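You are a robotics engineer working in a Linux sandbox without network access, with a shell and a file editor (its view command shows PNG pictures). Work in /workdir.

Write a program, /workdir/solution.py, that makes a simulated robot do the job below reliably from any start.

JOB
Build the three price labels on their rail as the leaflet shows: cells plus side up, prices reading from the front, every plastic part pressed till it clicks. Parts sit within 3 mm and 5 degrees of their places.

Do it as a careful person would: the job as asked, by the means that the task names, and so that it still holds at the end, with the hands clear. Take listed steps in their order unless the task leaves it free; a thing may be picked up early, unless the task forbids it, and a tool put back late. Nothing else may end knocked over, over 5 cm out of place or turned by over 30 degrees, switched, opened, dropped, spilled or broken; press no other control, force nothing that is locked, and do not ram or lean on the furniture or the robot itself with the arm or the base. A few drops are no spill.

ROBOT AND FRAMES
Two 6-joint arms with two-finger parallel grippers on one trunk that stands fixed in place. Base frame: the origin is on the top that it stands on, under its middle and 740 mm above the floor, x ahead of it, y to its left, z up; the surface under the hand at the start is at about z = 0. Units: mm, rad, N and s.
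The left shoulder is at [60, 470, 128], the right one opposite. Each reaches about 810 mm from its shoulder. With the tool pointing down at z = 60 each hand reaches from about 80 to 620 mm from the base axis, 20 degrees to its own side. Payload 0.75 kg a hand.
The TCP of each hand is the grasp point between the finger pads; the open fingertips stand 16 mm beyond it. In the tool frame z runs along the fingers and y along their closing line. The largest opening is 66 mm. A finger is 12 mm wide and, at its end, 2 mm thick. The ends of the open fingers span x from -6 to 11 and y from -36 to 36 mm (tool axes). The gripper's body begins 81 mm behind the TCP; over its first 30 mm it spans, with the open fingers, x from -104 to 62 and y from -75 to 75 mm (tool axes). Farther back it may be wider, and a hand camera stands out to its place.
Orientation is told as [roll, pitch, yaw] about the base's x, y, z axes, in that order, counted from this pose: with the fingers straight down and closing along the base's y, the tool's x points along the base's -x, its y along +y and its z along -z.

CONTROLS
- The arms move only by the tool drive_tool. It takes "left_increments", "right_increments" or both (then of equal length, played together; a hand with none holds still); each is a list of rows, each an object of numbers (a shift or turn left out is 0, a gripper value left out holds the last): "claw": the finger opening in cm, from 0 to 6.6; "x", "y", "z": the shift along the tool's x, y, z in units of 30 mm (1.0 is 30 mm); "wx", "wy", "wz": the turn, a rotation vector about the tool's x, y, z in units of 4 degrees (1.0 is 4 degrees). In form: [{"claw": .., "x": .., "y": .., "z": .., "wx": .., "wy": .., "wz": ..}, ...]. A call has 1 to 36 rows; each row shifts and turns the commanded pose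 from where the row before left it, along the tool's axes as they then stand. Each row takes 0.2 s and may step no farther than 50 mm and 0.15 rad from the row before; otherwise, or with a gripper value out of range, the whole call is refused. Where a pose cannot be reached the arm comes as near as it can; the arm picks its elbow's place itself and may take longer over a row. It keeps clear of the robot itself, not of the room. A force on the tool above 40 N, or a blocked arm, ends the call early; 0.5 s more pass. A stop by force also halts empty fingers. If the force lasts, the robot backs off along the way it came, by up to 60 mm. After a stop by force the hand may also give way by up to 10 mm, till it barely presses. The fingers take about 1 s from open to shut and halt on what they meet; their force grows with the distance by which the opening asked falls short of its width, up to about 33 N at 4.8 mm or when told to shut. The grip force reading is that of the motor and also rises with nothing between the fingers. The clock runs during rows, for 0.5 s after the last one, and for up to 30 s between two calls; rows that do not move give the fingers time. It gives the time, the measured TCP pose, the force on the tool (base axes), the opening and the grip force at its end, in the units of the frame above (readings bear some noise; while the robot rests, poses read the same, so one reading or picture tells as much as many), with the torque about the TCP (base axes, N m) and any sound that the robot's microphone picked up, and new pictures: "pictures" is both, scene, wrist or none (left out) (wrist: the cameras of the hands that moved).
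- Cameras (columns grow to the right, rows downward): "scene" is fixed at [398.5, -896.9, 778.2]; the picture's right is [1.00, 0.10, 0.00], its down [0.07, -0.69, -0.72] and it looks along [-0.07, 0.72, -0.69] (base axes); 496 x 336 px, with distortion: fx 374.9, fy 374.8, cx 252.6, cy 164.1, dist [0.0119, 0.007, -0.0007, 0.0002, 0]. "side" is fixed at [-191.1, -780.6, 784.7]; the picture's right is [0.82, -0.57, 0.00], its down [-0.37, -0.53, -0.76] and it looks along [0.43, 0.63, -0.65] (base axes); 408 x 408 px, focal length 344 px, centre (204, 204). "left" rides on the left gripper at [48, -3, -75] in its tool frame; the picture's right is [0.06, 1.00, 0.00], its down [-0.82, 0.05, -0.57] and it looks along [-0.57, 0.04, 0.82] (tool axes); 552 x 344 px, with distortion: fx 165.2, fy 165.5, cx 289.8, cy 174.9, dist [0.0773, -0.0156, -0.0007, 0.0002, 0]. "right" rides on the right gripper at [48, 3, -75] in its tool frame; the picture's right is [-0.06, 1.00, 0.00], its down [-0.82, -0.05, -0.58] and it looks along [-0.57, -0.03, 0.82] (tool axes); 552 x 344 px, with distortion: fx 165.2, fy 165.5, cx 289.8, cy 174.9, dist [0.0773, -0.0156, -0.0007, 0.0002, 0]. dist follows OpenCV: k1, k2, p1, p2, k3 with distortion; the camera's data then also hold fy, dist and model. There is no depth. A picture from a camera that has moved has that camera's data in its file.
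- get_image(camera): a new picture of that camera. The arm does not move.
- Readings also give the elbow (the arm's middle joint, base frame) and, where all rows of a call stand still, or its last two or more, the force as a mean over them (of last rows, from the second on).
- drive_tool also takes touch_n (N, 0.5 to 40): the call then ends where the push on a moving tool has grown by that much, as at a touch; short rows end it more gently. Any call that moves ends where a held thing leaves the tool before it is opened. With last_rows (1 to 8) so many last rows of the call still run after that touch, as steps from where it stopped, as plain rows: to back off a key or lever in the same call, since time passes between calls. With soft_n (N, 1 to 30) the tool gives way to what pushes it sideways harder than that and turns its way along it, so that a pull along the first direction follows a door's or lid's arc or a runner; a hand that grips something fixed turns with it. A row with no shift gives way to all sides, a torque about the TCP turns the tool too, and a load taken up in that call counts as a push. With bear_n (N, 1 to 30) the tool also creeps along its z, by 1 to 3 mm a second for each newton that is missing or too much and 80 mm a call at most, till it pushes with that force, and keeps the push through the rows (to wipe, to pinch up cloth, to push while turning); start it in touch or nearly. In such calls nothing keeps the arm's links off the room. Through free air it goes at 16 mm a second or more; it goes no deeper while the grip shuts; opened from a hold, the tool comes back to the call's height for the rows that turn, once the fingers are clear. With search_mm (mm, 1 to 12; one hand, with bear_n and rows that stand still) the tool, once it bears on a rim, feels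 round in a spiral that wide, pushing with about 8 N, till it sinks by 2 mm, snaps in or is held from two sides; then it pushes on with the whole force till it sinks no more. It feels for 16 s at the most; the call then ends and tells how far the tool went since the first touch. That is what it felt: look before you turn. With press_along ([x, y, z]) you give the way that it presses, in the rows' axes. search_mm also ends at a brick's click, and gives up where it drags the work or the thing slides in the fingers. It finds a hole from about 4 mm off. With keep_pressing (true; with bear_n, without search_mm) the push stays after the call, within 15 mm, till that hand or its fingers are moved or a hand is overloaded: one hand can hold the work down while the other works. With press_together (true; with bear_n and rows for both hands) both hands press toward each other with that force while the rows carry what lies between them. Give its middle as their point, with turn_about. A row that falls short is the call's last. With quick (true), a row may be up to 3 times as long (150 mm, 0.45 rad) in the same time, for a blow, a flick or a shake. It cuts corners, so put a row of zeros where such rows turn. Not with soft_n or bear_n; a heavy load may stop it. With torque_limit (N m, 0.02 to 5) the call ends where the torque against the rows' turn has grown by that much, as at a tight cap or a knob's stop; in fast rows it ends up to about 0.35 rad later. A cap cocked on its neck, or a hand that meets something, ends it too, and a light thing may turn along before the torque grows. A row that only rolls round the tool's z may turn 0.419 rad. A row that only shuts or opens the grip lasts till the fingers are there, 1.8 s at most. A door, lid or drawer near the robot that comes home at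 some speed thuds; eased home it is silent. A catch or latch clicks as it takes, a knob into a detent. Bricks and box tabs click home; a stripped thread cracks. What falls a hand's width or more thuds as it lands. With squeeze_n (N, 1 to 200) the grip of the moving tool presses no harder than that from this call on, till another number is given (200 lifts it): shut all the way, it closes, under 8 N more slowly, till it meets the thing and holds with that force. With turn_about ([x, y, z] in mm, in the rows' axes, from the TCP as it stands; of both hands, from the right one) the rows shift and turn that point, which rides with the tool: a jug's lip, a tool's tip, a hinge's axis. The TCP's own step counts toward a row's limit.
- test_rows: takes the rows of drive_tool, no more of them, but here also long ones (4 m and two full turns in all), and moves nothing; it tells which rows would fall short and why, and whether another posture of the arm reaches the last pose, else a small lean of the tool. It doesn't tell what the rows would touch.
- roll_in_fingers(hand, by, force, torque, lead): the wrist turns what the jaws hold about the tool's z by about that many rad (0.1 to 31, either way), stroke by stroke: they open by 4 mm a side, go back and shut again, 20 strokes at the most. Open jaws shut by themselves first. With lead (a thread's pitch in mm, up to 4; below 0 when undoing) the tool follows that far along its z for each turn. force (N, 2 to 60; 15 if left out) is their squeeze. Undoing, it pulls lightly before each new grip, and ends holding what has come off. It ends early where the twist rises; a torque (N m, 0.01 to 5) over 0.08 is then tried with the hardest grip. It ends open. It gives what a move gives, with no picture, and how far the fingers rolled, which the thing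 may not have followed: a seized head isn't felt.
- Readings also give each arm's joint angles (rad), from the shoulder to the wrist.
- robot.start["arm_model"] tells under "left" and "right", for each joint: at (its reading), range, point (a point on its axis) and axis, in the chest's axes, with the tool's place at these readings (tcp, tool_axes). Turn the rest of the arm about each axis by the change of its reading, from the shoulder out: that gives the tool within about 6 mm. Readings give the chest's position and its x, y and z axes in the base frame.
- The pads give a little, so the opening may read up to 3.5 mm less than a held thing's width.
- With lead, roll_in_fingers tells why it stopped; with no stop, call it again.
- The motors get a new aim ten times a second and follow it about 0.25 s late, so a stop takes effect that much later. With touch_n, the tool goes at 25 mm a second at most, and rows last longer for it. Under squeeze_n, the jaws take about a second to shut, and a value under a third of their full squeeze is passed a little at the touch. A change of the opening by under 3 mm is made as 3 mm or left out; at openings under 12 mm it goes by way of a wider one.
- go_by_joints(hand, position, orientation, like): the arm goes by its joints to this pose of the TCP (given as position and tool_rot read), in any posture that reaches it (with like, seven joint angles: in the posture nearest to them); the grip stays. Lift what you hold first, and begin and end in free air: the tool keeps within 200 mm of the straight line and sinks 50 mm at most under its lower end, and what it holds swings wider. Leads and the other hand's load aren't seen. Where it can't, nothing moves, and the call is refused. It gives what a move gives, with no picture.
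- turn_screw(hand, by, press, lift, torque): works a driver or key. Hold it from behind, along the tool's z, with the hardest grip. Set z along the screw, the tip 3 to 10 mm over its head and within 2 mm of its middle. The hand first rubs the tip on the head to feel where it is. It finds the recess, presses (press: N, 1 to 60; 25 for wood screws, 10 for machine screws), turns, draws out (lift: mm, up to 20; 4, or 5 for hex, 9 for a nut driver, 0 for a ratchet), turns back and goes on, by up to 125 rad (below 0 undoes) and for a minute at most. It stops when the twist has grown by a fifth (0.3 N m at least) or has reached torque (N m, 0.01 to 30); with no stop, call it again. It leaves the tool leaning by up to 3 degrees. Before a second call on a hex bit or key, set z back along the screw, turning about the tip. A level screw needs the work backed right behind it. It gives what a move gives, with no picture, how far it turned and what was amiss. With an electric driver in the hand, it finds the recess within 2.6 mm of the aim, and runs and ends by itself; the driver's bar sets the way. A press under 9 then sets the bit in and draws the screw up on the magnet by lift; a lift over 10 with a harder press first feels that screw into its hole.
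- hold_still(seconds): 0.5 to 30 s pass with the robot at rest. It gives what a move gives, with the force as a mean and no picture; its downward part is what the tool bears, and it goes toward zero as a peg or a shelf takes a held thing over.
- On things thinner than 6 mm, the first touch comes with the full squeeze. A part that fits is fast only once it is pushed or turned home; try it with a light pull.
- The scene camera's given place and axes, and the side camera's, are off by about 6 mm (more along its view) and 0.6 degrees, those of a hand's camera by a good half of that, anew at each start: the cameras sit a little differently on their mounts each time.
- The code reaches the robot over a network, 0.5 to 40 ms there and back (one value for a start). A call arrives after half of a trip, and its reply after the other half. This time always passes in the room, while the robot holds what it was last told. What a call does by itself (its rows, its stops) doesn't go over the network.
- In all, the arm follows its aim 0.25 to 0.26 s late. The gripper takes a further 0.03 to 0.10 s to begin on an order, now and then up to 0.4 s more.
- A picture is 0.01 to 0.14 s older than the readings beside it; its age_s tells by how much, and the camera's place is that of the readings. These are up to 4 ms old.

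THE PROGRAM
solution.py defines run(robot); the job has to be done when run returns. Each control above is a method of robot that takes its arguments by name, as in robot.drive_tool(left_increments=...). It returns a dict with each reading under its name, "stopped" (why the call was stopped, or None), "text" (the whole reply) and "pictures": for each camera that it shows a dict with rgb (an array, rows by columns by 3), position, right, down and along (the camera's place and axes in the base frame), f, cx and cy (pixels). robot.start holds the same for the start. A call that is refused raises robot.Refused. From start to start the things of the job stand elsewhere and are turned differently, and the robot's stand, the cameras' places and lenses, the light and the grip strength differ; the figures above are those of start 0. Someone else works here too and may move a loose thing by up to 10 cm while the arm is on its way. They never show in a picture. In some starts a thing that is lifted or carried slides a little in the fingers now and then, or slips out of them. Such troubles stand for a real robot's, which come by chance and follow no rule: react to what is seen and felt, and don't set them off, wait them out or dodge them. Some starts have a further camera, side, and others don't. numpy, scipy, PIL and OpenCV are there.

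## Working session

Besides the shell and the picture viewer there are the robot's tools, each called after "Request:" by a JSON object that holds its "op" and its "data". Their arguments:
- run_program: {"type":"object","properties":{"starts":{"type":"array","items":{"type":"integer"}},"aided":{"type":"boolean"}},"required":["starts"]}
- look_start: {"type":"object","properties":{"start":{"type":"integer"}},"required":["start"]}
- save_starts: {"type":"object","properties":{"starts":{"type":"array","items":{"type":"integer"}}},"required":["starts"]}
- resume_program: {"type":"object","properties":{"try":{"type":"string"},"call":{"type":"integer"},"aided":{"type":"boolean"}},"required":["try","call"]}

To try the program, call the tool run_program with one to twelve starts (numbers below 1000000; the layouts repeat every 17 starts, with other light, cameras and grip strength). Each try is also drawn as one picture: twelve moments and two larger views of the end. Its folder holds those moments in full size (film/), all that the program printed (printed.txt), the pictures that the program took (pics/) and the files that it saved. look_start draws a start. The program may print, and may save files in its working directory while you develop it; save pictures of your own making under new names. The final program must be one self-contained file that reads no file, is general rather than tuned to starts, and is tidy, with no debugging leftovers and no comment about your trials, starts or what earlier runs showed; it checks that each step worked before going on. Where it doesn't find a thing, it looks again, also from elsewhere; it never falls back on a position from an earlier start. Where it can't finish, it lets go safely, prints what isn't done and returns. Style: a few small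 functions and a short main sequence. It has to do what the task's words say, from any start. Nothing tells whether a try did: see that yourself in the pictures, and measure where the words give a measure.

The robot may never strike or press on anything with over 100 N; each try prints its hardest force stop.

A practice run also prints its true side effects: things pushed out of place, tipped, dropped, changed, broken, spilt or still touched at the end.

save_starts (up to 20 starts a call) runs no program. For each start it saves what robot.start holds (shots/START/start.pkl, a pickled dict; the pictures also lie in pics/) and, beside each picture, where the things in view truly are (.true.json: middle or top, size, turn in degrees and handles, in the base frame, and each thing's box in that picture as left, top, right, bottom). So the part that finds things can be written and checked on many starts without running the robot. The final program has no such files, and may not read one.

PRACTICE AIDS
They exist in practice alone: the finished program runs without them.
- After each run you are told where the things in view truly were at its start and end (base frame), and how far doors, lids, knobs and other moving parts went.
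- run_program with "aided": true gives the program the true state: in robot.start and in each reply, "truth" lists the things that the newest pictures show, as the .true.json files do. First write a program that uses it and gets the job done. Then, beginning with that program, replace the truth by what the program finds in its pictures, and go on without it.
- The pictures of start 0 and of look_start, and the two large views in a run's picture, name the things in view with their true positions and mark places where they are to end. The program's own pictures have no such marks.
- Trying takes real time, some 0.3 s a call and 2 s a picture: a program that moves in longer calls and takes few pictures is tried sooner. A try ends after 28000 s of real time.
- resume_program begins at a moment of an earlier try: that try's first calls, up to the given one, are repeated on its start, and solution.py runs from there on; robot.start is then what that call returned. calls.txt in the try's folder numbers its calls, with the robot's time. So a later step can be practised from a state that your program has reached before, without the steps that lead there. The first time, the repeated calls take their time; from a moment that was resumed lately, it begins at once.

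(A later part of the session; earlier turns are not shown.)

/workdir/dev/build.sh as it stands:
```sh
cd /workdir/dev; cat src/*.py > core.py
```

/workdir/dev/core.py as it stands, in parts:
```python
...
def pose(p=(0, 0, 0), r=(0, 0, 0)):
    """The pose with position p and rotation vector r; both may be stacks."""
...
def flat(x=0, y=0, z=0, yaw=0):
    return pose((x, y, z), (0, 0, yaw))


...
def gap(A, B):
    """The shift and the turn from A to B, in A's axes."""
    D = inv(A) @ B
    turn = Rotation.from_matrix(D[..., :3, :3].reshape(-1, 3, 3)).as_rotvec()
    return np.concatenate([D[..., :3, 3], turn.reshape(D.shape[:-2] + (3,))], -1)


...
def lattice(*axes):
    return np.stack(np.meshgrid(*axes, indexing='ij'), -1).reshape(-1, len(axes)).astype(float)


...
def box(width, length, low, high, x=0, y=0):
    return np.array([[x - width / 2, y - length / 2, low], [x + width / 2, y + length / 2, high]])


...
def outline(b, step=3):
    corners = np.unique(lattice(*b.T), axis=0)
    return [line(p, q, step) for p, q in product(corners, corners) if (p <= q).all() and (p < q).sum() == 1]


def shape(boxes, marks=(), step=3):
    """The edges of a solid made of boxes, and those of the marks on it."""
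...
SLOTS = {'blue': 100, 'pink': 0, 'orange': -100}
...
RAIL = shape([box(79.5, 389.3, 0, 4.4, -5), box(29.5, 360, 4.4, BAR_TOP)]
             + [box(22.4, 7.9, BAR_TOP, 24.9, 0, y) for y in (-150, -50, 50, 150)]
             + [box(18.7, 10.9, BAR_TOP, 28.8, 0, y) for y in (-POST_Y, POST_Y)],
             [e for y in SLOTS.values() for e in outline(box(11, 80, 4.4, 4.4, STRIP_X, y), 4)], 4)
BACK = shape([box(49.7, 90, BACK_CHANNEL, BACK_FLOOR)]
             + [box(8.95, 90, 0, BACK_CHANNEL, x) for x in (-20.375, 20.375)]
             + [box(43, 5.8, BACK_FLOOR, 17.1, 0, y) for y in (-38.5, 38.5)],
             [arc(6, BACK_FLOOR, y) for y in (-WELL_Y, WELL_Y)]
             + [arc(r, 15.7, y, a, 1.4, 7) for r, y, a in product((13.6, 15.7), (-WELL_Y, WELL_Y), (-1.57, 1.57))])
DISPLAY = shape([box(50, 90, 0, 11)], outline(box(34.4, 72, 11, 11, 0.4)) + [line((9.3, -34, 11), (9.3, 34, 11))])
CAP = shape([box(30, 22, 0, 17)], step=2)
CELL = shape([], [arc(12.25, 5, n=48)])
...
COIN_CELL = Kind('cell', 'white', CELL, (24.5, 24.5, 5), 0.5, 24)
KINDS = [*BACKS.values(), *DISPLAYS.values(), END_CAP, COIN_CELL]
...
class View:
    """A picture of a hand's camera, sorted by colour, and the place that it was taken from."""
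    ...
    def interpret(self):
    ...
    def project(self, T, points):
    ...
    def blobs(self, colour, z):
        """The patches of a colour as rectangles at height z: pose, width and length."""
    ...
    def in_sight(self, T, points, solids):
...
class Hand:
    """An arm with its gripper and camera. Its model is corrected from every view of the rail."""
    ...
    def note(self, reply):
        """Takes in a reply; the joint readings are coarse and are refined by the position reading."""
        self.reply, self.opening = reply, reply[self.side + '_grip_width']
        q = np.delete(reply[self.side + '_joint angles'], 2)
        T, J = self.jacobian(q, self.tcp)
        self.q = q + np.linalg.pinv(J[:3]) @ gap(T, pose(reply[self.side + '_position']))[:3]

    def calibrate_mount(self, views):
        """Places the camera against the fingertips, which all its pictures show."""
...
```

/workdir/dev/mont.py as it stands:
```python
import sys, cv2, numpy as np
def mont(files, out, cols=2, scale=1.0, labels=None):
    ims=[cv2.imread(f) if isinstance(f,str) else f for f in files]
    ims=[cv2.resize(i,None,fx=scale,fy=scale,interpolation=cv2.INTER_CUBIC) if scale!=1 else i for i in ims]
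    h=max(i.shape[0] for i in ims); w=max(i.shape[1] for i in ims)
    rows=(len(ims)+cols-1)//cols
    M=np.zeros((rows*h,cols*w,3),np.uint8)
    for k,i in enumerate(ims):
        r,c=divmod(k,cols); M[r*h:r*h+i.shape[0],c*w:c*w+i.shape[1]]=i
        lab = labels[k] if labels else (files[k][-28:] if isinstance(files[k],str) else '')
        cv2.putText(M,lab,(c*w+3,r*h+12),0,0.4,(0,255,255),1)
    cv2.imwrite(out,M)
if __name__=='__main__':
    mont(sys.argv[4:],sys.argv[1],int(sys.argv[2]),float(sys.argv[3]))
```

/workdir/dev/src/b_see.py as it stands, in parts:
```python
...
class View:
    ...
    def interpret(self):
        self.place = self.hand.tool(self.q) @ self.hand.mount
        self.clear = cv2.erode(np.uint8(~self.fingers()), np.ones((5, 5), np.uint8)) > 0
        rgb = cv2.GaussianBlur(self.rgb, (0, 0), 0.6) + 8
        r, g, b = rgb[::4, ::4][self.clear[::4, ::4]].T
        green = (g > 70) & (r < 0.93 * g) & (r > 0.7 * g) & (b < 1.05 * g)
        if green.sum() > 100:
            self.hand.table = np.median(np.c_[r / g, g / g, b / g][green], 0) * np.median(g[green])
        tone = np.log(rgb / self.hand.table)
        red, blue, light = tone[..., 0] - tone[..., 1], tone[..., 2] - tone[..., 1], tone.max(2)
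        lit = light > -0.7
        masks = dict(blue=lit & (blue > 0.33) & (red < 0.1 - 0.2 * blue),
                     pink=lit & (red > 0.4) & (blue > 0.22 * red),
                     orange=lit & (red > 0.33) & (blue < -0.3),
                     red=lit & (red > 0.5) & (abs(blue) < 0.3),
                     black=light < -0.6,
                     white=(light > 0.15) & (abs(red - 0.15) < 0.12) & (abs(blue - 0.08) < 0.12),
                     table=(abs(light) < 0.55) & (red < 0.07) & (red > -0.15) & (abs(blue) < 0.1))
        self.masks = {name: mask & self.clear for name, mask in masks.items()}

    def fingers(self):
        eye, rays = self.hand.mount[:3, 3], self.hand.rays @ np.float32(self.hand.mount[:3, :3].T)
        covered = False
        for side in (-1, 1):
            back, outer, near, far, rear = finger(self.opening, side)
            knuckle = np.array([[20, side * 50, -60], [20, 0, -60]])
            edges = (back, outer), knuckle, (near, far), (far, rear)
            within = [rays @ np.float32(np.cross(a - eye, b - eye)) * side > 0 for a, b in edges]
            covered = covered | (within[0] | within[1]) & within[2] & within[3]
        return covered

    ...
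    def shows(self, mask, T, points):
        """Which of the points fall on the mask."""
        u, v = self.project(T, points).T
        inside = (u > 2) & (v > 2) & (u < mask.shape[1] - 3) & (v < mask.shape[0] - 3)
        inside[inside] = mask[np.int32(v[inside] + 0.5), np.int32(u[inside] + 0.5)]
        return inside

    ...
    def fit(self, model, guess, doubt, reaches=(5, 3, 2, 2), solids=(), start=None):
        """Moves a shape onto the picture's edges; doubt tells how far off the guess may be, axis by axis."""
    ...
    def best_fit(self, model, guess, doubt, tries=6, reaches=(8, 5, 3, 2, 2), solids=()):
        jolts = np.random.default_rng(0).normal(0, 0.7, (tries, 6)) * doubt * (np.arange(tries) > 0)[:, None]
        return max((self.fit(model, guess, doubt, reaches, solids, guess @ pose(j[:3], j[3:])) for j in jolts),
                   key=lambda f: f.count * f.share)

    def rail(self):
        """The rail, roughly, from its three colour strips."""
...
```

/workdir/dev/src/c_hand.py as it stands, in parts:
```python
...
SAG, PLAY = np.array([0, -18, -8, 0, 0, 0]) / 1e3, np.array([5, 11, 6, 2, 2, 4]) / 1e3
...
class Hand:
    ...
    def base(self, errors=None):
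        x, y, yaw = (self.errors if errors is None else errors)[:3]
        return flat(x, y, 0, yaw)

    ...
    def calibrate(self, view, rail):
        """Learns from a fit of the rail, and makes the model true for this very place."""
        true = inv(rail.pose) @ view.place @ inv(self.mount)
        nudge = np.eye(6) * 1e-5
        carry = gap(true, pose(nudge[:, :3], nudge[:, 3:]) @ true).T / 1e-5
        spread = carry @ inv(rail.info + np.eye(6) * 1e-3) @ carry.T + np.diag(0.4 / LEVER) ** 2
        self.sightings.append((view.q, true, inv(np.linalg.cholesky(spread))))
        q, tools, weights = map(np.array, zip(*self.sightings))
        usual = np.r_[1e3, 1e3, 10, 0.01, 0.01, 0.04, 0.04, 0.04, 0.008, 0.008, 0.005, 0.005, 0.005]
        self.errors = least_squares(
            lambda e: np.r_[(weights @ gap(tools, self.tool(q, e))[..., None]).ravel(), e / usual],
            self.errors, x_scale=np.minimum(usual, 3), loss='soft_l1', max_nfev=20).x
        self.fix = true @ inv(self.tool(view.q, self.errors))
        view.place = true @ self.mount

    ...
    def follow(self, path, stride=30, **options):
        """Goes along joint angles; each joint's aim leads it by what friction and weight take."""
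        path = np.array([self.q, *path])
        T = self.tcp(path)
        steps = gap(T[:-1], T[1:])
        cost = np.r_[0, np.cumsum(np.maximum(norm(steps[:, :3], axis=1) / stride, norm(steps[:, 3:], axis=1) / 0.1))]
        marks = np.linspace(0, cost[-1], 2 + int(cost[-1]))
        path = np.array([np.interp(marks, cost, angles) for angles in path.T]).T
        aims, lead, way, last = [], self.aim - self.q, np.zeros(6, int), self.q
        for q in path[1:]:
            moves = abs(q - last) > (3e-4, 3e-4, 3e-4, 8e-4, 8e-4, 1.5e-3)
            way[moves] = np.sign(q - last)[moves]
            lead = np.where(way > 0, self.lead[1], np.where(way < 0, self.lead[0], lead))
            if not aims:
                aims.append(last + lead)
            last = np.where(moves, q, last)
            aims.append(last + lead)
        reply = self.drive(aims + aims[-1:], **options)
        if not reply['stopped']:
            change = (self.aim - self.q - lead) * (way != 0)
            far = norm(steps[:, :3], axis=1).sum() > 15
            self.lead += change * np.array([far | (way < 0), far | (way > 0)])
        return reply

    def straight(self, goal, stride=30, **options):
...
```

```bash
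cd /workdir; cat > dev/off.py <<'E'
"""dev only: rebuild views from a log"""
import sys; sys.path.insert(0,'/workdir/dev')
from core import *
import pickle, time
from mont import mont
np.set_printoptions(precision=2,suppress=True,linewidth=200)
class Fake:
    def __init__(s,st): s.start=st
def load(run):
    st,log=pickle.load(open(f'/workdir/runs/{run}/log.pkl','rb'))[:2]
    H={s:Hand(Fake(st),s) for s in ('left','right')}; V=[]
    for i,(n,kw,r) in enumerate(log):
        for s in H:
            if s in r.get('pictures',{}) and n!='get_image':
                H[s].note(r); v=View(H[s],r['pictures'][s]); v.call=i+1; V.append(v)
    return H,V,log
def masks(v):
    im=(v.rgb[...,::-1]*0.5).astype(np.uint8)
    for k,c in dict(table=(0,110,0),blue=(255,100,0),pink=(220,120,255),orange=(0,160,255),black=(90,0,90),white=(255,255,255)).items(): im[v.masks[k]]=c
    im[~v.clear]=(v.rgb[...,::-1][~v.clear]*0.7+(60,0,0)).astype(np.uint8)
    return im
def draw(v,items,scale=2,solids=(),crop=None):
    im=cv2.resize(np.ascontiguousarray(v.pic['rgb'][...,::-1]).astype(np.uint8),None,fx=scale,fy=scale,interpolation=cv2.INTER_CUBIC)
    for T,m,col in items:
        ok=v.in_sight(T,m.points,[(T,m),*solids])
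        for u in (v.project(T,m.points[ok])+.5)*scale-.5: cv2.circle(im,(int(u[0]*16),int(u[1]*16)),10,col,-1,cv2.LINE_AA,4)
    if crop: im=cv2.getRectSubPix(im,crop,tuple(map(float,v.project(items[0][0],items[0][1].points).mean(0)*scale)))
    return im
E
cat > dev/t1.py <<'E'
from off import *
H,V,log=load('009_start0'); h=H['left']; V=V[:6]
print(h.calibrate_mount(V))
for v in V:
    t=time.time(); v.interpret(); print(time.time()-t,[cv2.contourArea(c,True) for c in cv2.findContours(np.uint8(v.masks['blue']), cv2.RETR_LIST, cv2.CHAIN_APPROX_NONE)[0] if len(c)>14],[(T[:2,3],round(w),round(l)) for c in SLOTS for T,w,l in v.blobs(c,4)])
mont([im for v in V for im in (draw(v,[],1),masks(v))],'v/a.png',4,0.9,labels=['']*30)
E
python dev/t1.py
```

```text
True
0.012666940689086914 [] []
0.012926816940307617 [] [(array([1309.93, 1018.74]), 23, 62), (array([617.25, 831.97]), 10, 48)]
0.013039350509643555 [] [(array([615.18, 673.97]), 8, 20), (array([462.14,  59.13]), 48, 69), (array([382.92, 517.4 ]), 6, 32), (array([615.16, 708.6 ]), 20, 27), (array([387.14, 599.64]), 12, 20)]
0.01294255256652832 [-10.5] [(array([ 645.55, -115.77]), 19, 22), (array([1047.66, -324.32]), 28, 50), (array([ 640.92, -346.6 ]), 10, 27), (array([ 608.43, -320.49]), 11, 30), (array([ 464.42, -205.04]), 8, 26), (array([444.39,  66.07]), 56, 94), (array([ 431.38, -171.38]), 18, 20)]
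0.012816429138183594 [] [(array([ 627.26, -140.38]), 26, 33), (array([485.98,  79.77]), 3, 44)]
0.012868881225585938 [] []
```

View /workdir/v/a.png

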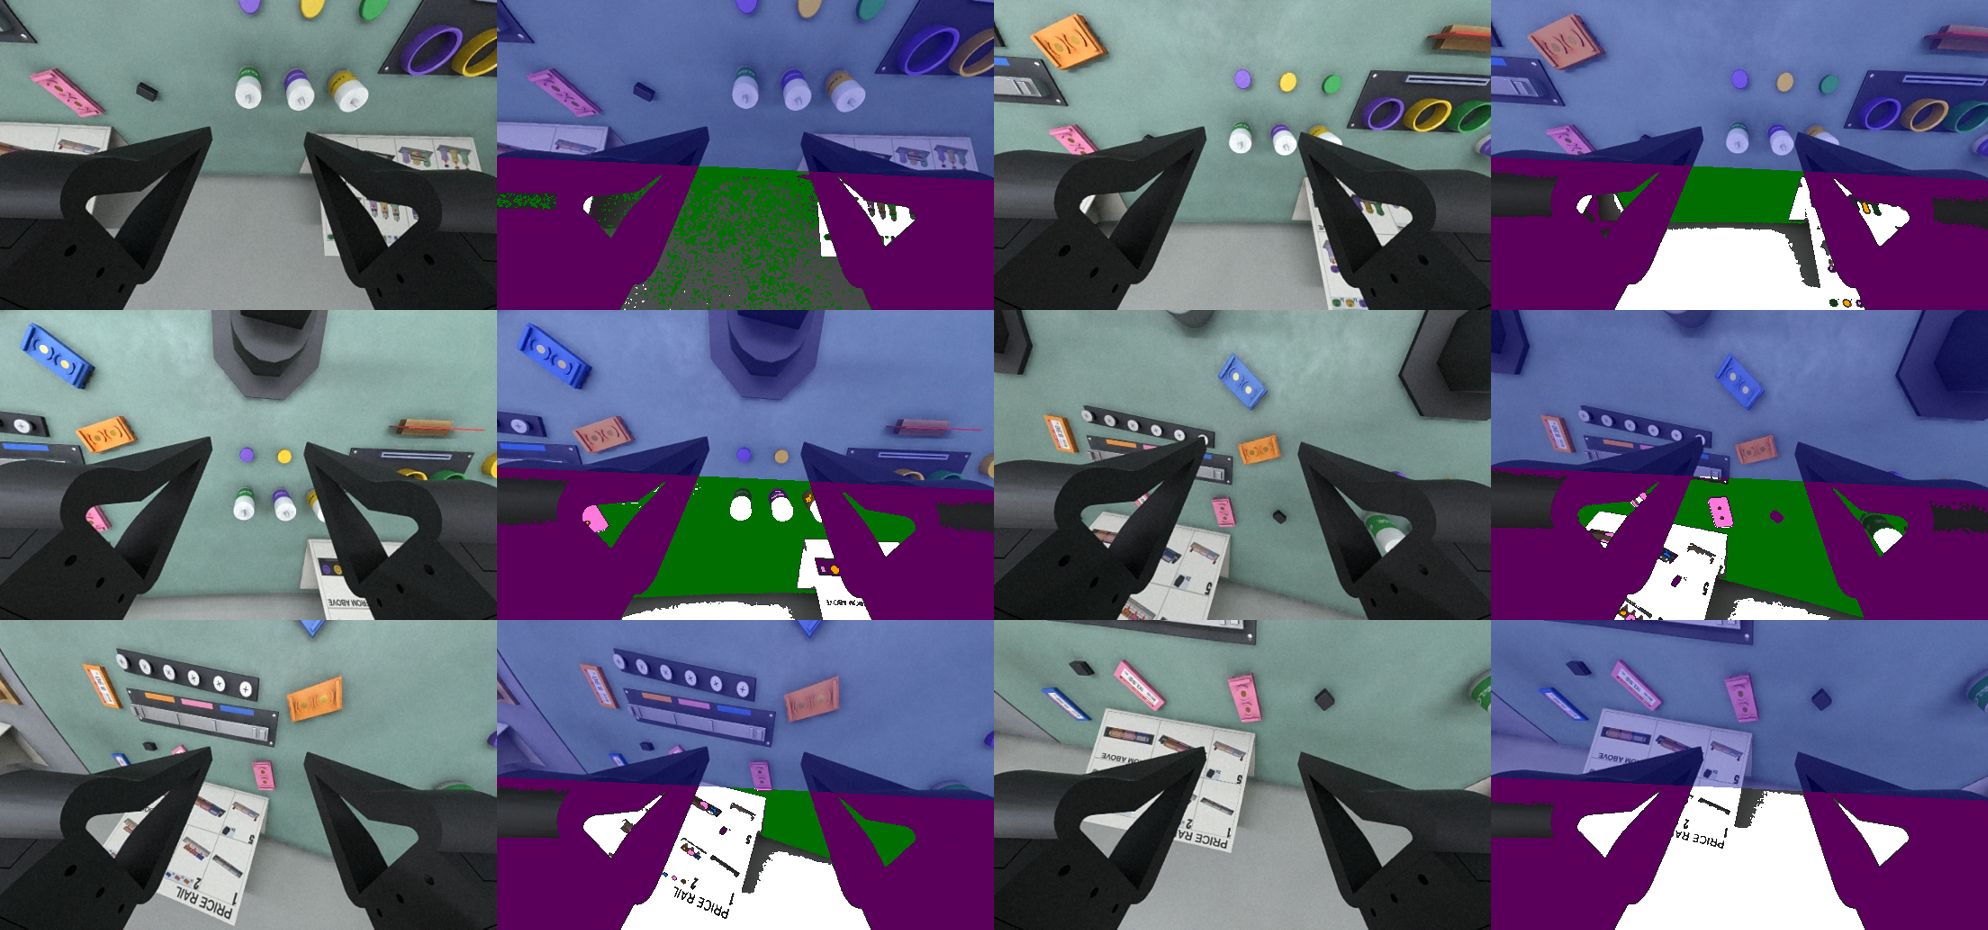

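```bash
cd /workdir; python - <<'E'
s=open('dev/src/b_see.py').read()
s=s.replace("* side > 0 for a, b in edges]","* side < 0 for a, b in edges]")
s=s.replace('''        r, g, b = rgb[::4, ::4][self.clear[::4, ::4]].T
''','''        r, g, b = rgb[:150:3, ::3][self.clear[:150:3, ::3]].T
''')
s+='''
    def looks_like(self, kind, T):
        """Whether the colours on the top of a fitted part are those of its kind."""
        width, length, height = kind.size

        def share(colour, xs, ys):
            return self.share(colour, T, lattice(xs, ys, [height]))

        if kind.shape is CELL:
            return share('white', (-7, -4, 4, 7), (-7, -4, 4, 7)) > 0.5
        if kind.shape is CAP:
            return share('black', (-10, 0, 10), (-7, 0, 7)) > 0.7
        rim = share(kind.colour, (-21, 21), range(-30, 31, 5))
        if kind.shape is BACK:
            return rim > 0.6 and share(kind.colour, (-14, 14), (-30, -3, 0, 3, 30)) > 0.6
        along = range(-32, 33, 4)
        return (rim > 0.6 and share(kind.colour, (-12, -6, 0), along) < 0.2
                and share('red', (12, 15), along) > share('red', (-12, -15), along) + 0.15)

    def find(self, kind, heights=(0,)):
        """The parts of a kind that lie flat in this picture."""
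        width, length, height = kind.size
        found = []
        for z in heights:
            for T, across, along in self.blobs(kind.colour, z + height * (1 if kind.shape is CELL else 0.6)):
                if not (0.75 * width < across + 5 < width + 35 and 0.6 * length < along < length + 30):
                    continue
                yaws = (0, np.pi) if kind.shape is DISPLAY else np.arange(6) * np.pi / 6 if kind.shape is CAP else (0,)
                far = norm(T[:3, 3] - self.place[:3, 3])
                doubt = (4, 4, far / 150, 0.005, 0.005, 0.15)
                reach = 2 + 600 / far
                fits = [self.fit(kind.shape, T @ flat(0, 0, z, yaw), doubt, (reach, reach, 3, 2, 1.5)) for yaw in yaws]
                fits = [f for f in fits if f.share > 0.5 and self.looks_like(kind, f.pose)]
                found += sorted(fits, key=lambda f: f.share)[-1:]
        return found
'''
open('dev/src/b_see.py','w').write(s)
E
sh dev/build.sh
cat > dev/t1.py <<'E'
from off import *
H,V,log=load('009_start0'); h=H['left']; V=V[:6]
print(h.calibrate_mount(V))
for v in V:
    v.interpret(); W=v.rail()
    if W is not None:
        f=v.best_fit(RAIL,W,(6,6,12,.04,.04,.02),10,(12,8,5,3,2,2)); print('rail',W[:3,3],f.share,f.count,f.pose[:3,3])
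        if f.share>0.5: h.calibrate(v,f); h.fix=np.eye(4); print(h.errors*np.r_[1,1,[57.3]*11])
ims=[]
for v in V:
    v.interpret(); it=[(np.eye(4),RAIL,(0,0,255))]; t=time.time()
    for k in KINDS:
        for f in v.find(k,(0,16) if k is COIN_CELL else (0,)):
            it.append((f.pose,k.shape,(0,255,0))); print(v.call,k.name,(inv(h.base())@f.pose)[:3,3],np.degrees(gap(h.base(),f.pose)[5]).round(),round(f.share,2),f.count)
    print(time.time()-t)
    ims+=[draw(v,it,2)[:420],cv2.resize(masks(v),None,fx=2,fy=2)[:420]]
mont(ims,'v/a.png',2,0.8,labels=['']*30)
E
python dev/t1.py
```

```text
True
rail [ 319.35 -110.53    0.  ] 0.9129967776584318 850 [ 317.51 -106.72    2.92]
[ -7.54   2.79  38.84  -1.09   0.3   20.2   24.15 -15.54   0.01   0.19   0.05   0.23   0.2 ]
6 end cap [206.85 568.77   0.06] 108.0 0.54 55
6 cell [395.01 374.19   1.29] 98.0 0.6 21
6 cell [248.38 474.57  -0.08] 112.0 0.83 40
6 cell [385.94 377.03  17.06] 98.0 0.61 20
6 cell [246.95 472.51  15.89] 112.0 0.67 32
0.12835907936096191
8 end cap [246.68 647.43  -0.65] 122.0 0.58 52
8 end cap [201.51 544.71   0.18] 121.0 0.67 68
0.1446845531463623
10 end cap [348.63 381.33  -0.31] 89.0 0.65 66
0.055585622787475586
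12 pink back [143.83  33.23  -1.67] 91.0 0.69 226
12 orange back [ 15.75 176.85   1.63] -5.0 0.62 199
12 end cap [191.3  179.04   0.14] -151.0 0.83 65
12 cell [-127.37  -58.08    3.72] -13.0 0.77 37
12 cell [-165.15 -135.13   -4.61] 122.0 0.67 32
12 cell [-221.2  -225.91    2.41] 123.0 0.52 25
12 cell [-272.8  -318.25   -3.6 ] 124.0 0.58 28
12 cell [-116.76  -46.26   19.25] -13.0 0.81 39
12 cell [-153.35 -119.94   12.03] 122.0 0.67 32
12 cell [-205.6  -206.28   16.12] 123.0 0.54 26
12 cell [-262.71 -294.17   20.58] 124.0 0.73 35
0.24688005447387695
14 pink back [175.89  80.99  -0.7 ] 85.0 0.61 189
14 orange back [ 46.15 232.04  -0.27] -4.0 0.55 177
14 end cap [  12.33 -248.33    1.01] 79.0 0.76 78
14 end cap [-56.48  46.42  -0.05] 90.0 0.58 59
14 cell [-44.49  86.99   0.9 ] 75.0 0.73 35
14 cell [-81.41  22.44   2.1 ] 104.0 0.75 36
14 cell [-119.81  -44.37    2.85] 103.0 0.73 35
14 cell [-151.28 -111.15   -3.48] -22.0 0.81 39
14 cell [-242.71 -256.82    3.66] 123.0 0.83 40
14 cell [-35.28  91.69  16.75] 75.0 0.67 32
14 cell [-71.03  29.73  17.59] 104.0 0.71 34
14 cell [-107.35  -34.06   18.38] 103.0 0.71 34
14 cell [-139.19  -98.23   14.58] -22.0 0.54 26
14 cell [-180.52 -166.78   15.47] 102.0 0.58 28
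14 cell [-225.47 -237.83   19.13] 123.0 0.83 40
0.33367419242858887
16 end cap [218.91 268.32   0.2 ] -145.0 0.76 67
16 end cap [  52.6  -210.12    0.43] 19.0 0.69 70
16 cell [443.94 530.43   0.73] 33.0 0.63 26
16 cell [432.99 515.73  17.31] 33.0 0.65 24
0.2501850128173828
```

View /workdir/v/a.png

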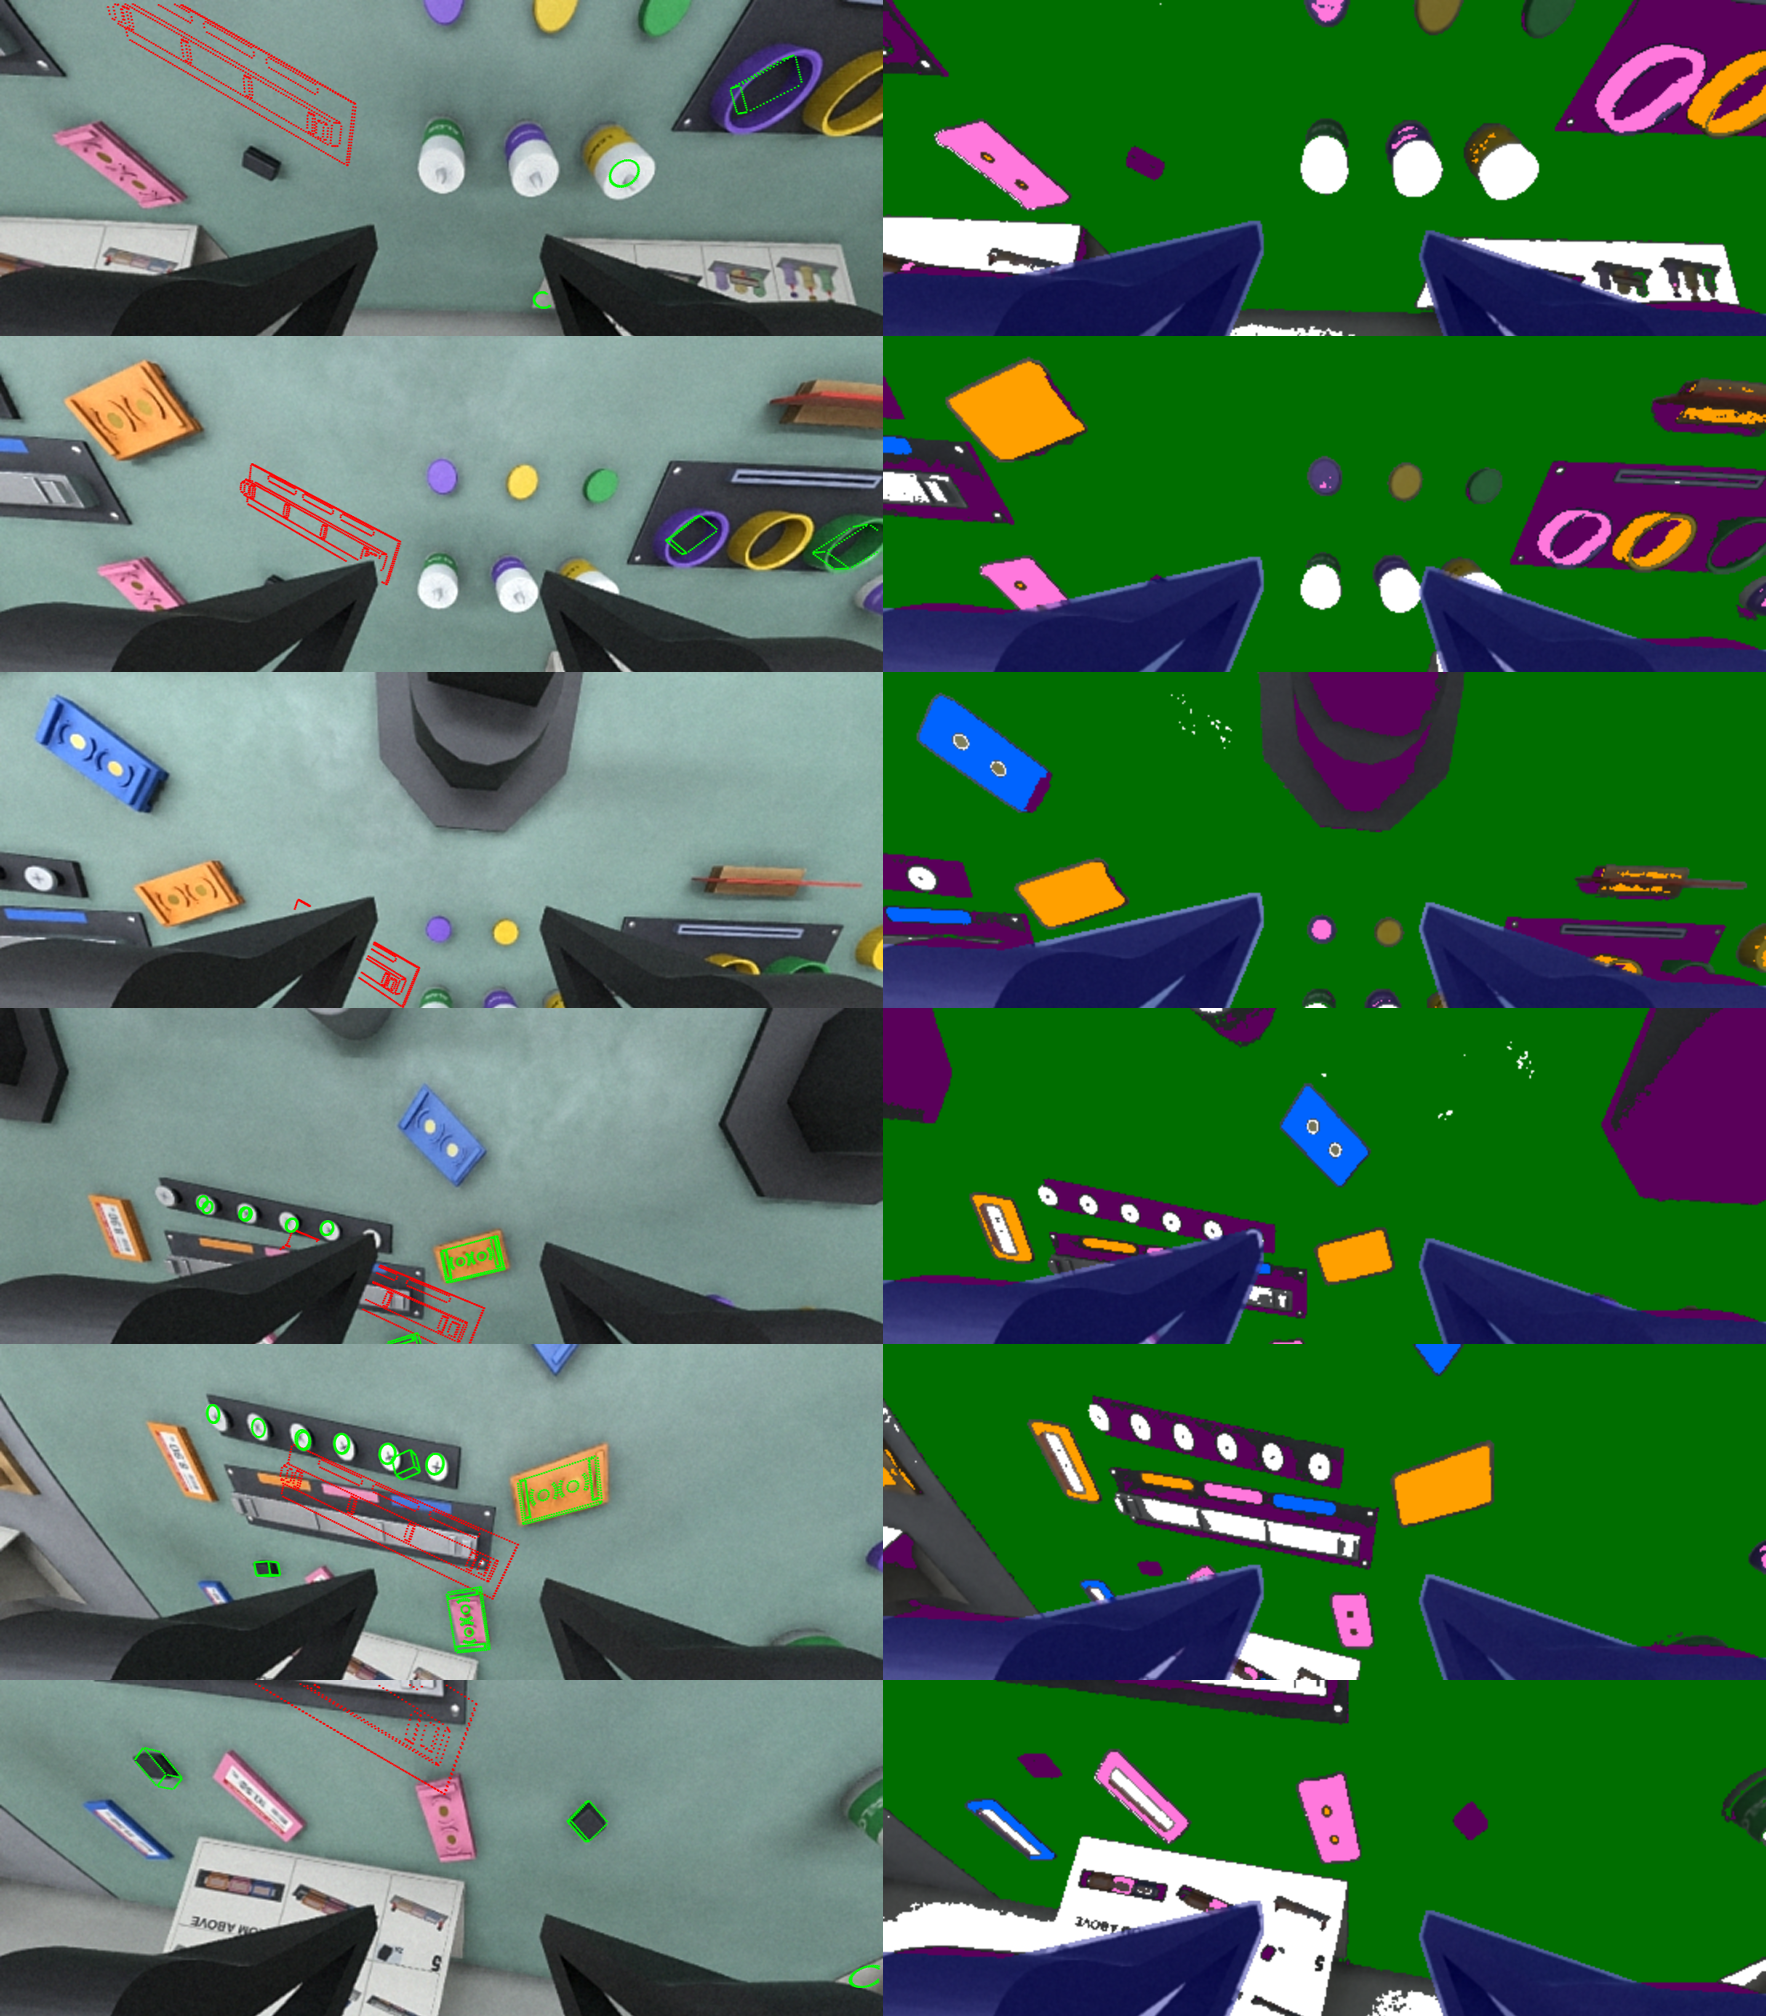

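```bash
cd /workdir; python - <<'E'
s=open('dev/src/b_see.py').read()
i=s.index('    def looks_like'); j=s.index('    def find(')
s=s[:i]+'''    def looks_like(self, kind, T):
        """Whether a fitted part has the colours of its kind."""
        def share(colour, xs, ys):
            return self.share(colour, T, lattice(xs, ys, kind.size[2:]))

        if kind.shape is CELL:
            return share('white', (-7, -4, 4, 7), (-7, -4, 4, 7)) > 0.5
        if kind.shape is CAP:
            return share('black', (-10, 0, 10), (-7, 0, 7)) > 0.7
        along = range(-32, 33, 4)
        if share(kind.colour, (-21, 21), along) < 0.6:
            return False
        if kind.shape is BACK:
            return share(kind.colour, (-12, 12), (-33, 0, 33)) > 0.6
        return (share(kind.colour, (-12, -6, 0), along) < 0.2
                and share('red', (12, 15), along) > share('red', (-12, -15), along) + 0.15)

    def stands_alone(self, kind, T):
        """Whether a fitted part is mostly in sight, with other colours round it."""
        width, length, height = kind.size
        ring = np.vstack([P for P, _ in outline(box(width + 14, length + 14, 0, 0), 5)])
        ring = ring[self.in_sight(T, ring, [(T, kind.shape)])]
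        return (self.shows(self.clear, T, kind.shape.points).mean() > 0.75
                and self.share(kind.colour, T, ring) < 0.25
                and (kind.shape is not CAP or self.share('table', T, ring) > 0.5))

'''+s[j:]
s=s.replace("fits = [f for f in fits if f.share > 0.5 and self.looks_like(kind, f.pose)]\n","fits = [f for f in fits if f.share > 0.5 and self.looks_like(kind, f.pose) and self.stands_alone(kind, f.pose)]\n")
open('dev/src/b_see.py','w').write(s)
s=open('dev/src/c_hand.py').read()
s=s.replace('''        true = inv(rail.pose) @ view.place @ inv(self.mount)
''','''        if not self.sightings:
            self.errors[:3] = gap(rail.pose, self.base())[[0, 1, 5]]
        true = inv(rail.pose) @ view.place @ inv(self.mount)
''')
s=s.replace('''        if not reply['stopped']:
            change = (self.aim - self.q - lead) * (way != 0)
            far = norm(steps[:, :3], axis=1).sum() > 15
            self.lead += change * np.array([far | (way < 0), far | (way > 0)])
''','''        if not reply['stopped']:
            change = (self.aim - self.q - lead) * (way != 0)
            far = norm(steps[:, :3], axis=1).sum() > 15
            self.lead += change * np.array([far | (way < 0), far | (way > 0)])
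            self.lead = np.clip(self.lead, SAG - PLAY - 0.025, SAG + PLAY + 0.025)
''')
open('dev/src/c_hand.py','w').write(s)
E
sh dev/build.sh; python dev/t1.py
```

```text
True
rail [ 319.35 -110.53    0.  ] 0.9129967776584318 850 [ 317.51 -106.72    2.92]
[-329.36  105.08    0.47    0.29    0.22   -1.04   -1.27   -0.42   -0.      0.14    0.02   -0.02    0.01]
6 pink back [449.47  67.54  -1.84] 105.0 0.91 313
6 end cap [429.86 224.13  -0.9 ] 52.0 0.88 90
0.21847081184387207
8 pink back [435.14  59.48   0.72] 17.0 0.51 170
8 orange back [256.67 147.4    1.5 ] 21.0 0.8 268
8 cell [680.94 621.93   0.92] 91.0 0.75 36
8 cell [661.07 614.24  16.65] 91.0 0.79 38
0.3393137454986572
10 blue back [122.66  91.59  -2.87] 143.0 0.75 249
10 orange back [256.15 145.72   2.2 ] 21.0 0.85 285
10 cell [248.43  -8.42   1.  ] 3.0 1.0 48
10 cell [246.61  11.64  16.09] 3.0 1.0 48
0.14748215675354004
12 blue back [129.69 101.66  -2.3 ] 142.0 0.93 275
12 pink back [452.81  65.76  -1.47] 105.0 0.91 304
12 orange back [260.72 147.71  -1.21] 22.0 0.88 290
12 orange display [ 289.25 -376.46    0.12] -91.0 0.92 219
12 end cap [433.4  219.86  -0.59] -125.0 0.91 93
12 cell [ 245.3  -107.75    0.47] 79.0 1.0 48
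12 cell [ 240.89 -166.9     0.41] 7.0 1.0 48
12 cell [ 236.82 -226.32    0.31] 39.0 1.0 48
12 cell [ 232.55 -285.56    0.15] 159.0 1.0 48
12 cell [242.11 -94.39  15.54] 79.0 1.0 48
12 cell [ 237.82 -150.84   15.57] 7.0 1.0 48
12 cell [ 233.87 -207.56   15.52] 39.0 1.0 48
12 cell [ 229.75 -263.79   15.61] 159.0 1.0 48
0.31198954582214355
14 pink back [452.73  68.12  -1.95] 104.0 0.9 300
14 orange back [260.87 150.39  -1.65] 21.0 0.92 283
14 end cap [ 433.04 -297.58    0.79] 97.0 0.95 97
14 cell [ 521.15 -468.32    0.4 ] 13.0 0.79 38
14 cell [252.06  14.24   0.3 ] 91.0 1.0 48
14 cell [247.89 -44.05   0.38] 109.0 1.0 48
14 cell [ 243.68 -102.72    0.24] 76.0 1.0 48
14 cell [ 239.51 -160.9     0.37] 70.0 1.0 48
14 cell [ 235.28 -219.86    0.16] 63.0 1.0 48
14 cell [ 231.16 -278.79   -0.13] 5.0 1.0 48
14 cell [ 506.78 -438.31   16.14] 13.0 0.9 43
14 cell [250.31  20.29  15.48] 85.0 1.0 48
14 cell [246.44 -35.64  15.17] 109.0 1.0 48
14 cell [242.39 -91.48  15.2 ] 73.0 1.0 48
14 cell [ 238.57 -146.93   15.4 ] 71.0 1.0 48
14 cell [ 234.35 -203.08   15.24] 63.0 1.0 48
14 cell [ 230.12 -259.15   15.16] 5.0 0.98 47
0.420961856842041
16 pink back [454.15  70.79  -3.61] 105.0 0.87 304
16 pink display [ 461.92 -178.32   -4.6 ] -54.0 0.98 235
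16 end cap [434.57 224.79  -1.01] -127.0 0.9 92
16 end cap [ 435.34 -291.81    0.25] 96.0 0.95 97
0.24528169631958008
```

Request:
{"op": "run_program", "data": {"starts": [0]}}

```text
start 0: the program ran to its end; ended at 295 s after 226 calls; force stops 0; side effects: none; picture: runs/010_start0/film.png
truly, at the start (base frame, mm): coin cell middle [250.0, 18.0, 19.0], turned -94.0 degrees; coin cell middle [247.0, -38.0, 19.0], turned -69.0 degrees; coin cell middle [243.0, -94.0, 19.0], turned -69.0 degrees; coin cell middle [240.0, -150.0, 19.0], turned -44.0 degrees; coin cell middle [236.0, -206.0, 19.0], turned -44.0 degrees; coin cell middle [233.0, -262.0, 19.0], turned -19.0 degrees; blue label back middle [129.0, 102.0, 9.0], turned -127.0 degrees; blue price display middle [547.0, -460.0, 6.0], turned -169.0 degrees; pink label back middle [452.0, 68.0, 9.0], turned 15.0 degrees; pink price display middle [462.0, -181.0, 6.0], turned -144.0 degrees; orange label back middle [259.0, 148.0, 9.0], turned 112.0 degrees; orange price display middle [293.0, -373.0, 6.0], turned 179.0 degrees; black end cap middle [433.0, 222.0, 9.0], turned 145.0 degrees; black end cap middle [438.0, -302.0, 9.0], turned -175.0 degrees; cell holder middle [241.0, -122.0, 8.0], turned -94.0 degrees; price rail leaflet middle [630.0, -122.0, 133.0], turned -90.0 degrees
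truly, at the end (base frame, mm): coin cell middle [250.0, 18.0, 19.0], turned -94.0 degrees; coin cell middle [247.0, -38.0, 19.0], turned -69.0 degrees; coin cell middle [243.0, -94.0, 19.0], turned -69.0 degrees; coin cell middle [240.0, -150.0, 19.0], turned -44.0 degrees; coin cell middle [236.0, -206.0, 19.0], turned -44.0 degrees; coin cell middle [233.0, -262.0, 19.0], turned -19.0 degrees; blue label back middle [129.0, 102.0, 9.0], turned -127.0 degrees; blue price display middle [547.0, -460.0, 6.0], turned -169.0 degrees; pink label back middle [452.0, 68.0, 9.0], turned 15.0 degrees; pink price display middle [462.0, -181.0, 6.0], turned -144.0 degrees; orange label back middle [259.0, 148.0, 9.0], turned 112.0 degrees; orange price display middle [293.0, -373.0, 6.0], turned 179.0 degrees; black end cap middle [433.0, 222.0, 9.0], turned 145.0 degrees; black end cap middle [438.0, -302.0, 9.0], turned -175.0 degrees; green banded wipes roll middle [390.0, 435.0, 51.0], turned -90.0 degrees; purple banded wipes roll middle [390.0, 525.0, 51.0], turned 50.0 degrees
0.85  0.67 -0.49] [[-3.0, -22.0, -13.0, 1.0, -3.0, -6.0], [9.0, -1.0, 1.0, 6.0, -2.0, 12.0]]
   -38 0 [ 1.11  0.43 -8.25  0.38  0.71 -0.8 ] [[-3.0, -19.0, -13.0, 1.0, -3.0, -6.0], [9.0, -1.0, -2.0, 6.0, -2.0, 12.0]]
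   -38 1 [ 0.08  0.15 -0.4  -0.44 -0.19 -1.49] [[-2.0, -19.0, -13.0, 1.0, -5.0, -6.0], [9.0, -1.0, -1.0, 3.0, -2.0, 12.0]]
   -38 2 [-0.48  0.14  1.18  0.08  0.36  0.81] [[-2.0, -19.0, -13.0, 3.0, -2.0, -6.0], [6.0, -4.0, -2.0, 3.0, -2.0, 4.0]]
   -38 3 [-0.1   0.09  0.09  0.09  0.03 -1.84] [[-3.0, -19.0, -13.0, 3.0, -2.0, 2.0], [6.0, -4.0, -2.0, 4.0, -2.0, 4.0]]
   -38 4 [ 0.02  0.34 -0.22 -0.24  0.27 -0.45] [[-4.0, -19.0, -12.0, 3.0, -2.0, 2.0], [6.0, -4.0, -2.0, 4.0, -2.0, 6.0]]
   0 0 [ 0.98  2.76  1.74 -0.63  1.13 -0.88] [[-6.0, -17.0, -21.0, 3.0, 0.0, 2.0], [2.0, -2.0, -10.0, 4.0, -1.0, 6.0]]
   0 1 [ 0.42  0.6   1.17 -0.52  0.5  -0.01] [[-6.0, -17.0, -23.0, 3.0, 0.0, 2.0], [2.0, -4.0, -10.0, 4.0, -1.0, 6.0]]
   0 2 [-1.1  -1.56 -1.18  0.59 -0.8   0.67] [[-6.0, -18.0, -17.0, 3.0, 0.0, 2.0], [2.0, -4.0, -10.0, 4.0, -1.0, 6.0]]
   0 3 [-1.2  -2.   -1.29  1.02 -0.77  0.52] [[-6.0, -20.0, -17.0, 3.0, 0.0, 0.0], [3.0, -4.0, -3.0, 4.0, -1.0, 6.0]]
   0 4 [-0.14 -0.52  0.4  -0.08 -0.21  0.29] [[-6.0, -21.0, -17.0, 3.0, 0.0, 0.0], [4.0, -4.0, -3.0, 3.0, -1.0, 6.0]]
   -30 0 [  0.29  -0.12 -29.12  -0.19   0.16   0.16] [[-6.0, -22.0, -17.0, 2.0, 0.0, 0.0], [5.0, -4.0, -4.0, 3.0, 0.0, 6.0]]
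   -30 1 [-0.1  -0.22  0.41 -0.16  0.05  0.05] [[-6.0, -24.0, -16.0, 2.0, 0.0, 0.0], [5.0, -5.0, -3.0, 3.0, 0.0, 6.0]]
   -30 2 [ 1.    0.7   0.37 -0.73  1.1  -0.12] [[-6.0, -25.0, -16.0, 2.0, 0.0, 0.0], [5.0, -5.0, -3.0, 3.0, 0.0, 6.0]]
   -30 3 [ 1.01  0.9   0.57 -0.83  1.19 -0.18] [[-6.0, -27.0, -16.0, 2.0, -6.0, 0.0], [5.0, -5.0, -3.0, 3.0, 0.0, 6.0]]
   -30 4 [ 0.65 -0.05  0.88  0.02  0.68  0.13] [[-6.0, -28.0, -16.0, 2.0, -6.0, 0.0], [5.0, -5.0, -3.0, 3.0, 0.0, 6.0]]
   -38 0 [-2.26 -1.41 -8.72  1.22 -1.71  0.21] [[-6.0, -28.0, -13.0, 2.0, -6.0, 0.0], [5.0, -5.0, -3.0, 3.0, 0.0, 6.0]]
   -38 1 [-1.26 -1.32  0.03  0.33 -0.33  0.36] [[-6.0, -28.0, -13.0, 2.0, -6.0, 0.0], [5.0, -9.0, 4.0, 3.0, 0.0, 6.0]]
   -38 2 [-0.33 -0.59  1.32  0.06  0.05  0.74] [[-6.0, -32.0, -13.0, 2.0, -6.0, 0.0], [5.0, -9.0, 5.0, 3.0, 0.0, 6.0]]
   -38 3 [ 1.32  0.82  1.1  -0.28  0.47  0.68] [[-6.0, -30.0, -13.0, 2.0, -6.0, -3.0], [6.0, -9.0, -2.0, 3.0, 2.0, 6.0]]
   -38 4 [ 2.19  1.54  0.87 -0.99  1.17 -0.21] [[-6.0, -30.0, -19.0, 2.0, -6.0, -1.0], [6.0, -7.0, -2.0, 3.0, -1.0, 6.0]]
```

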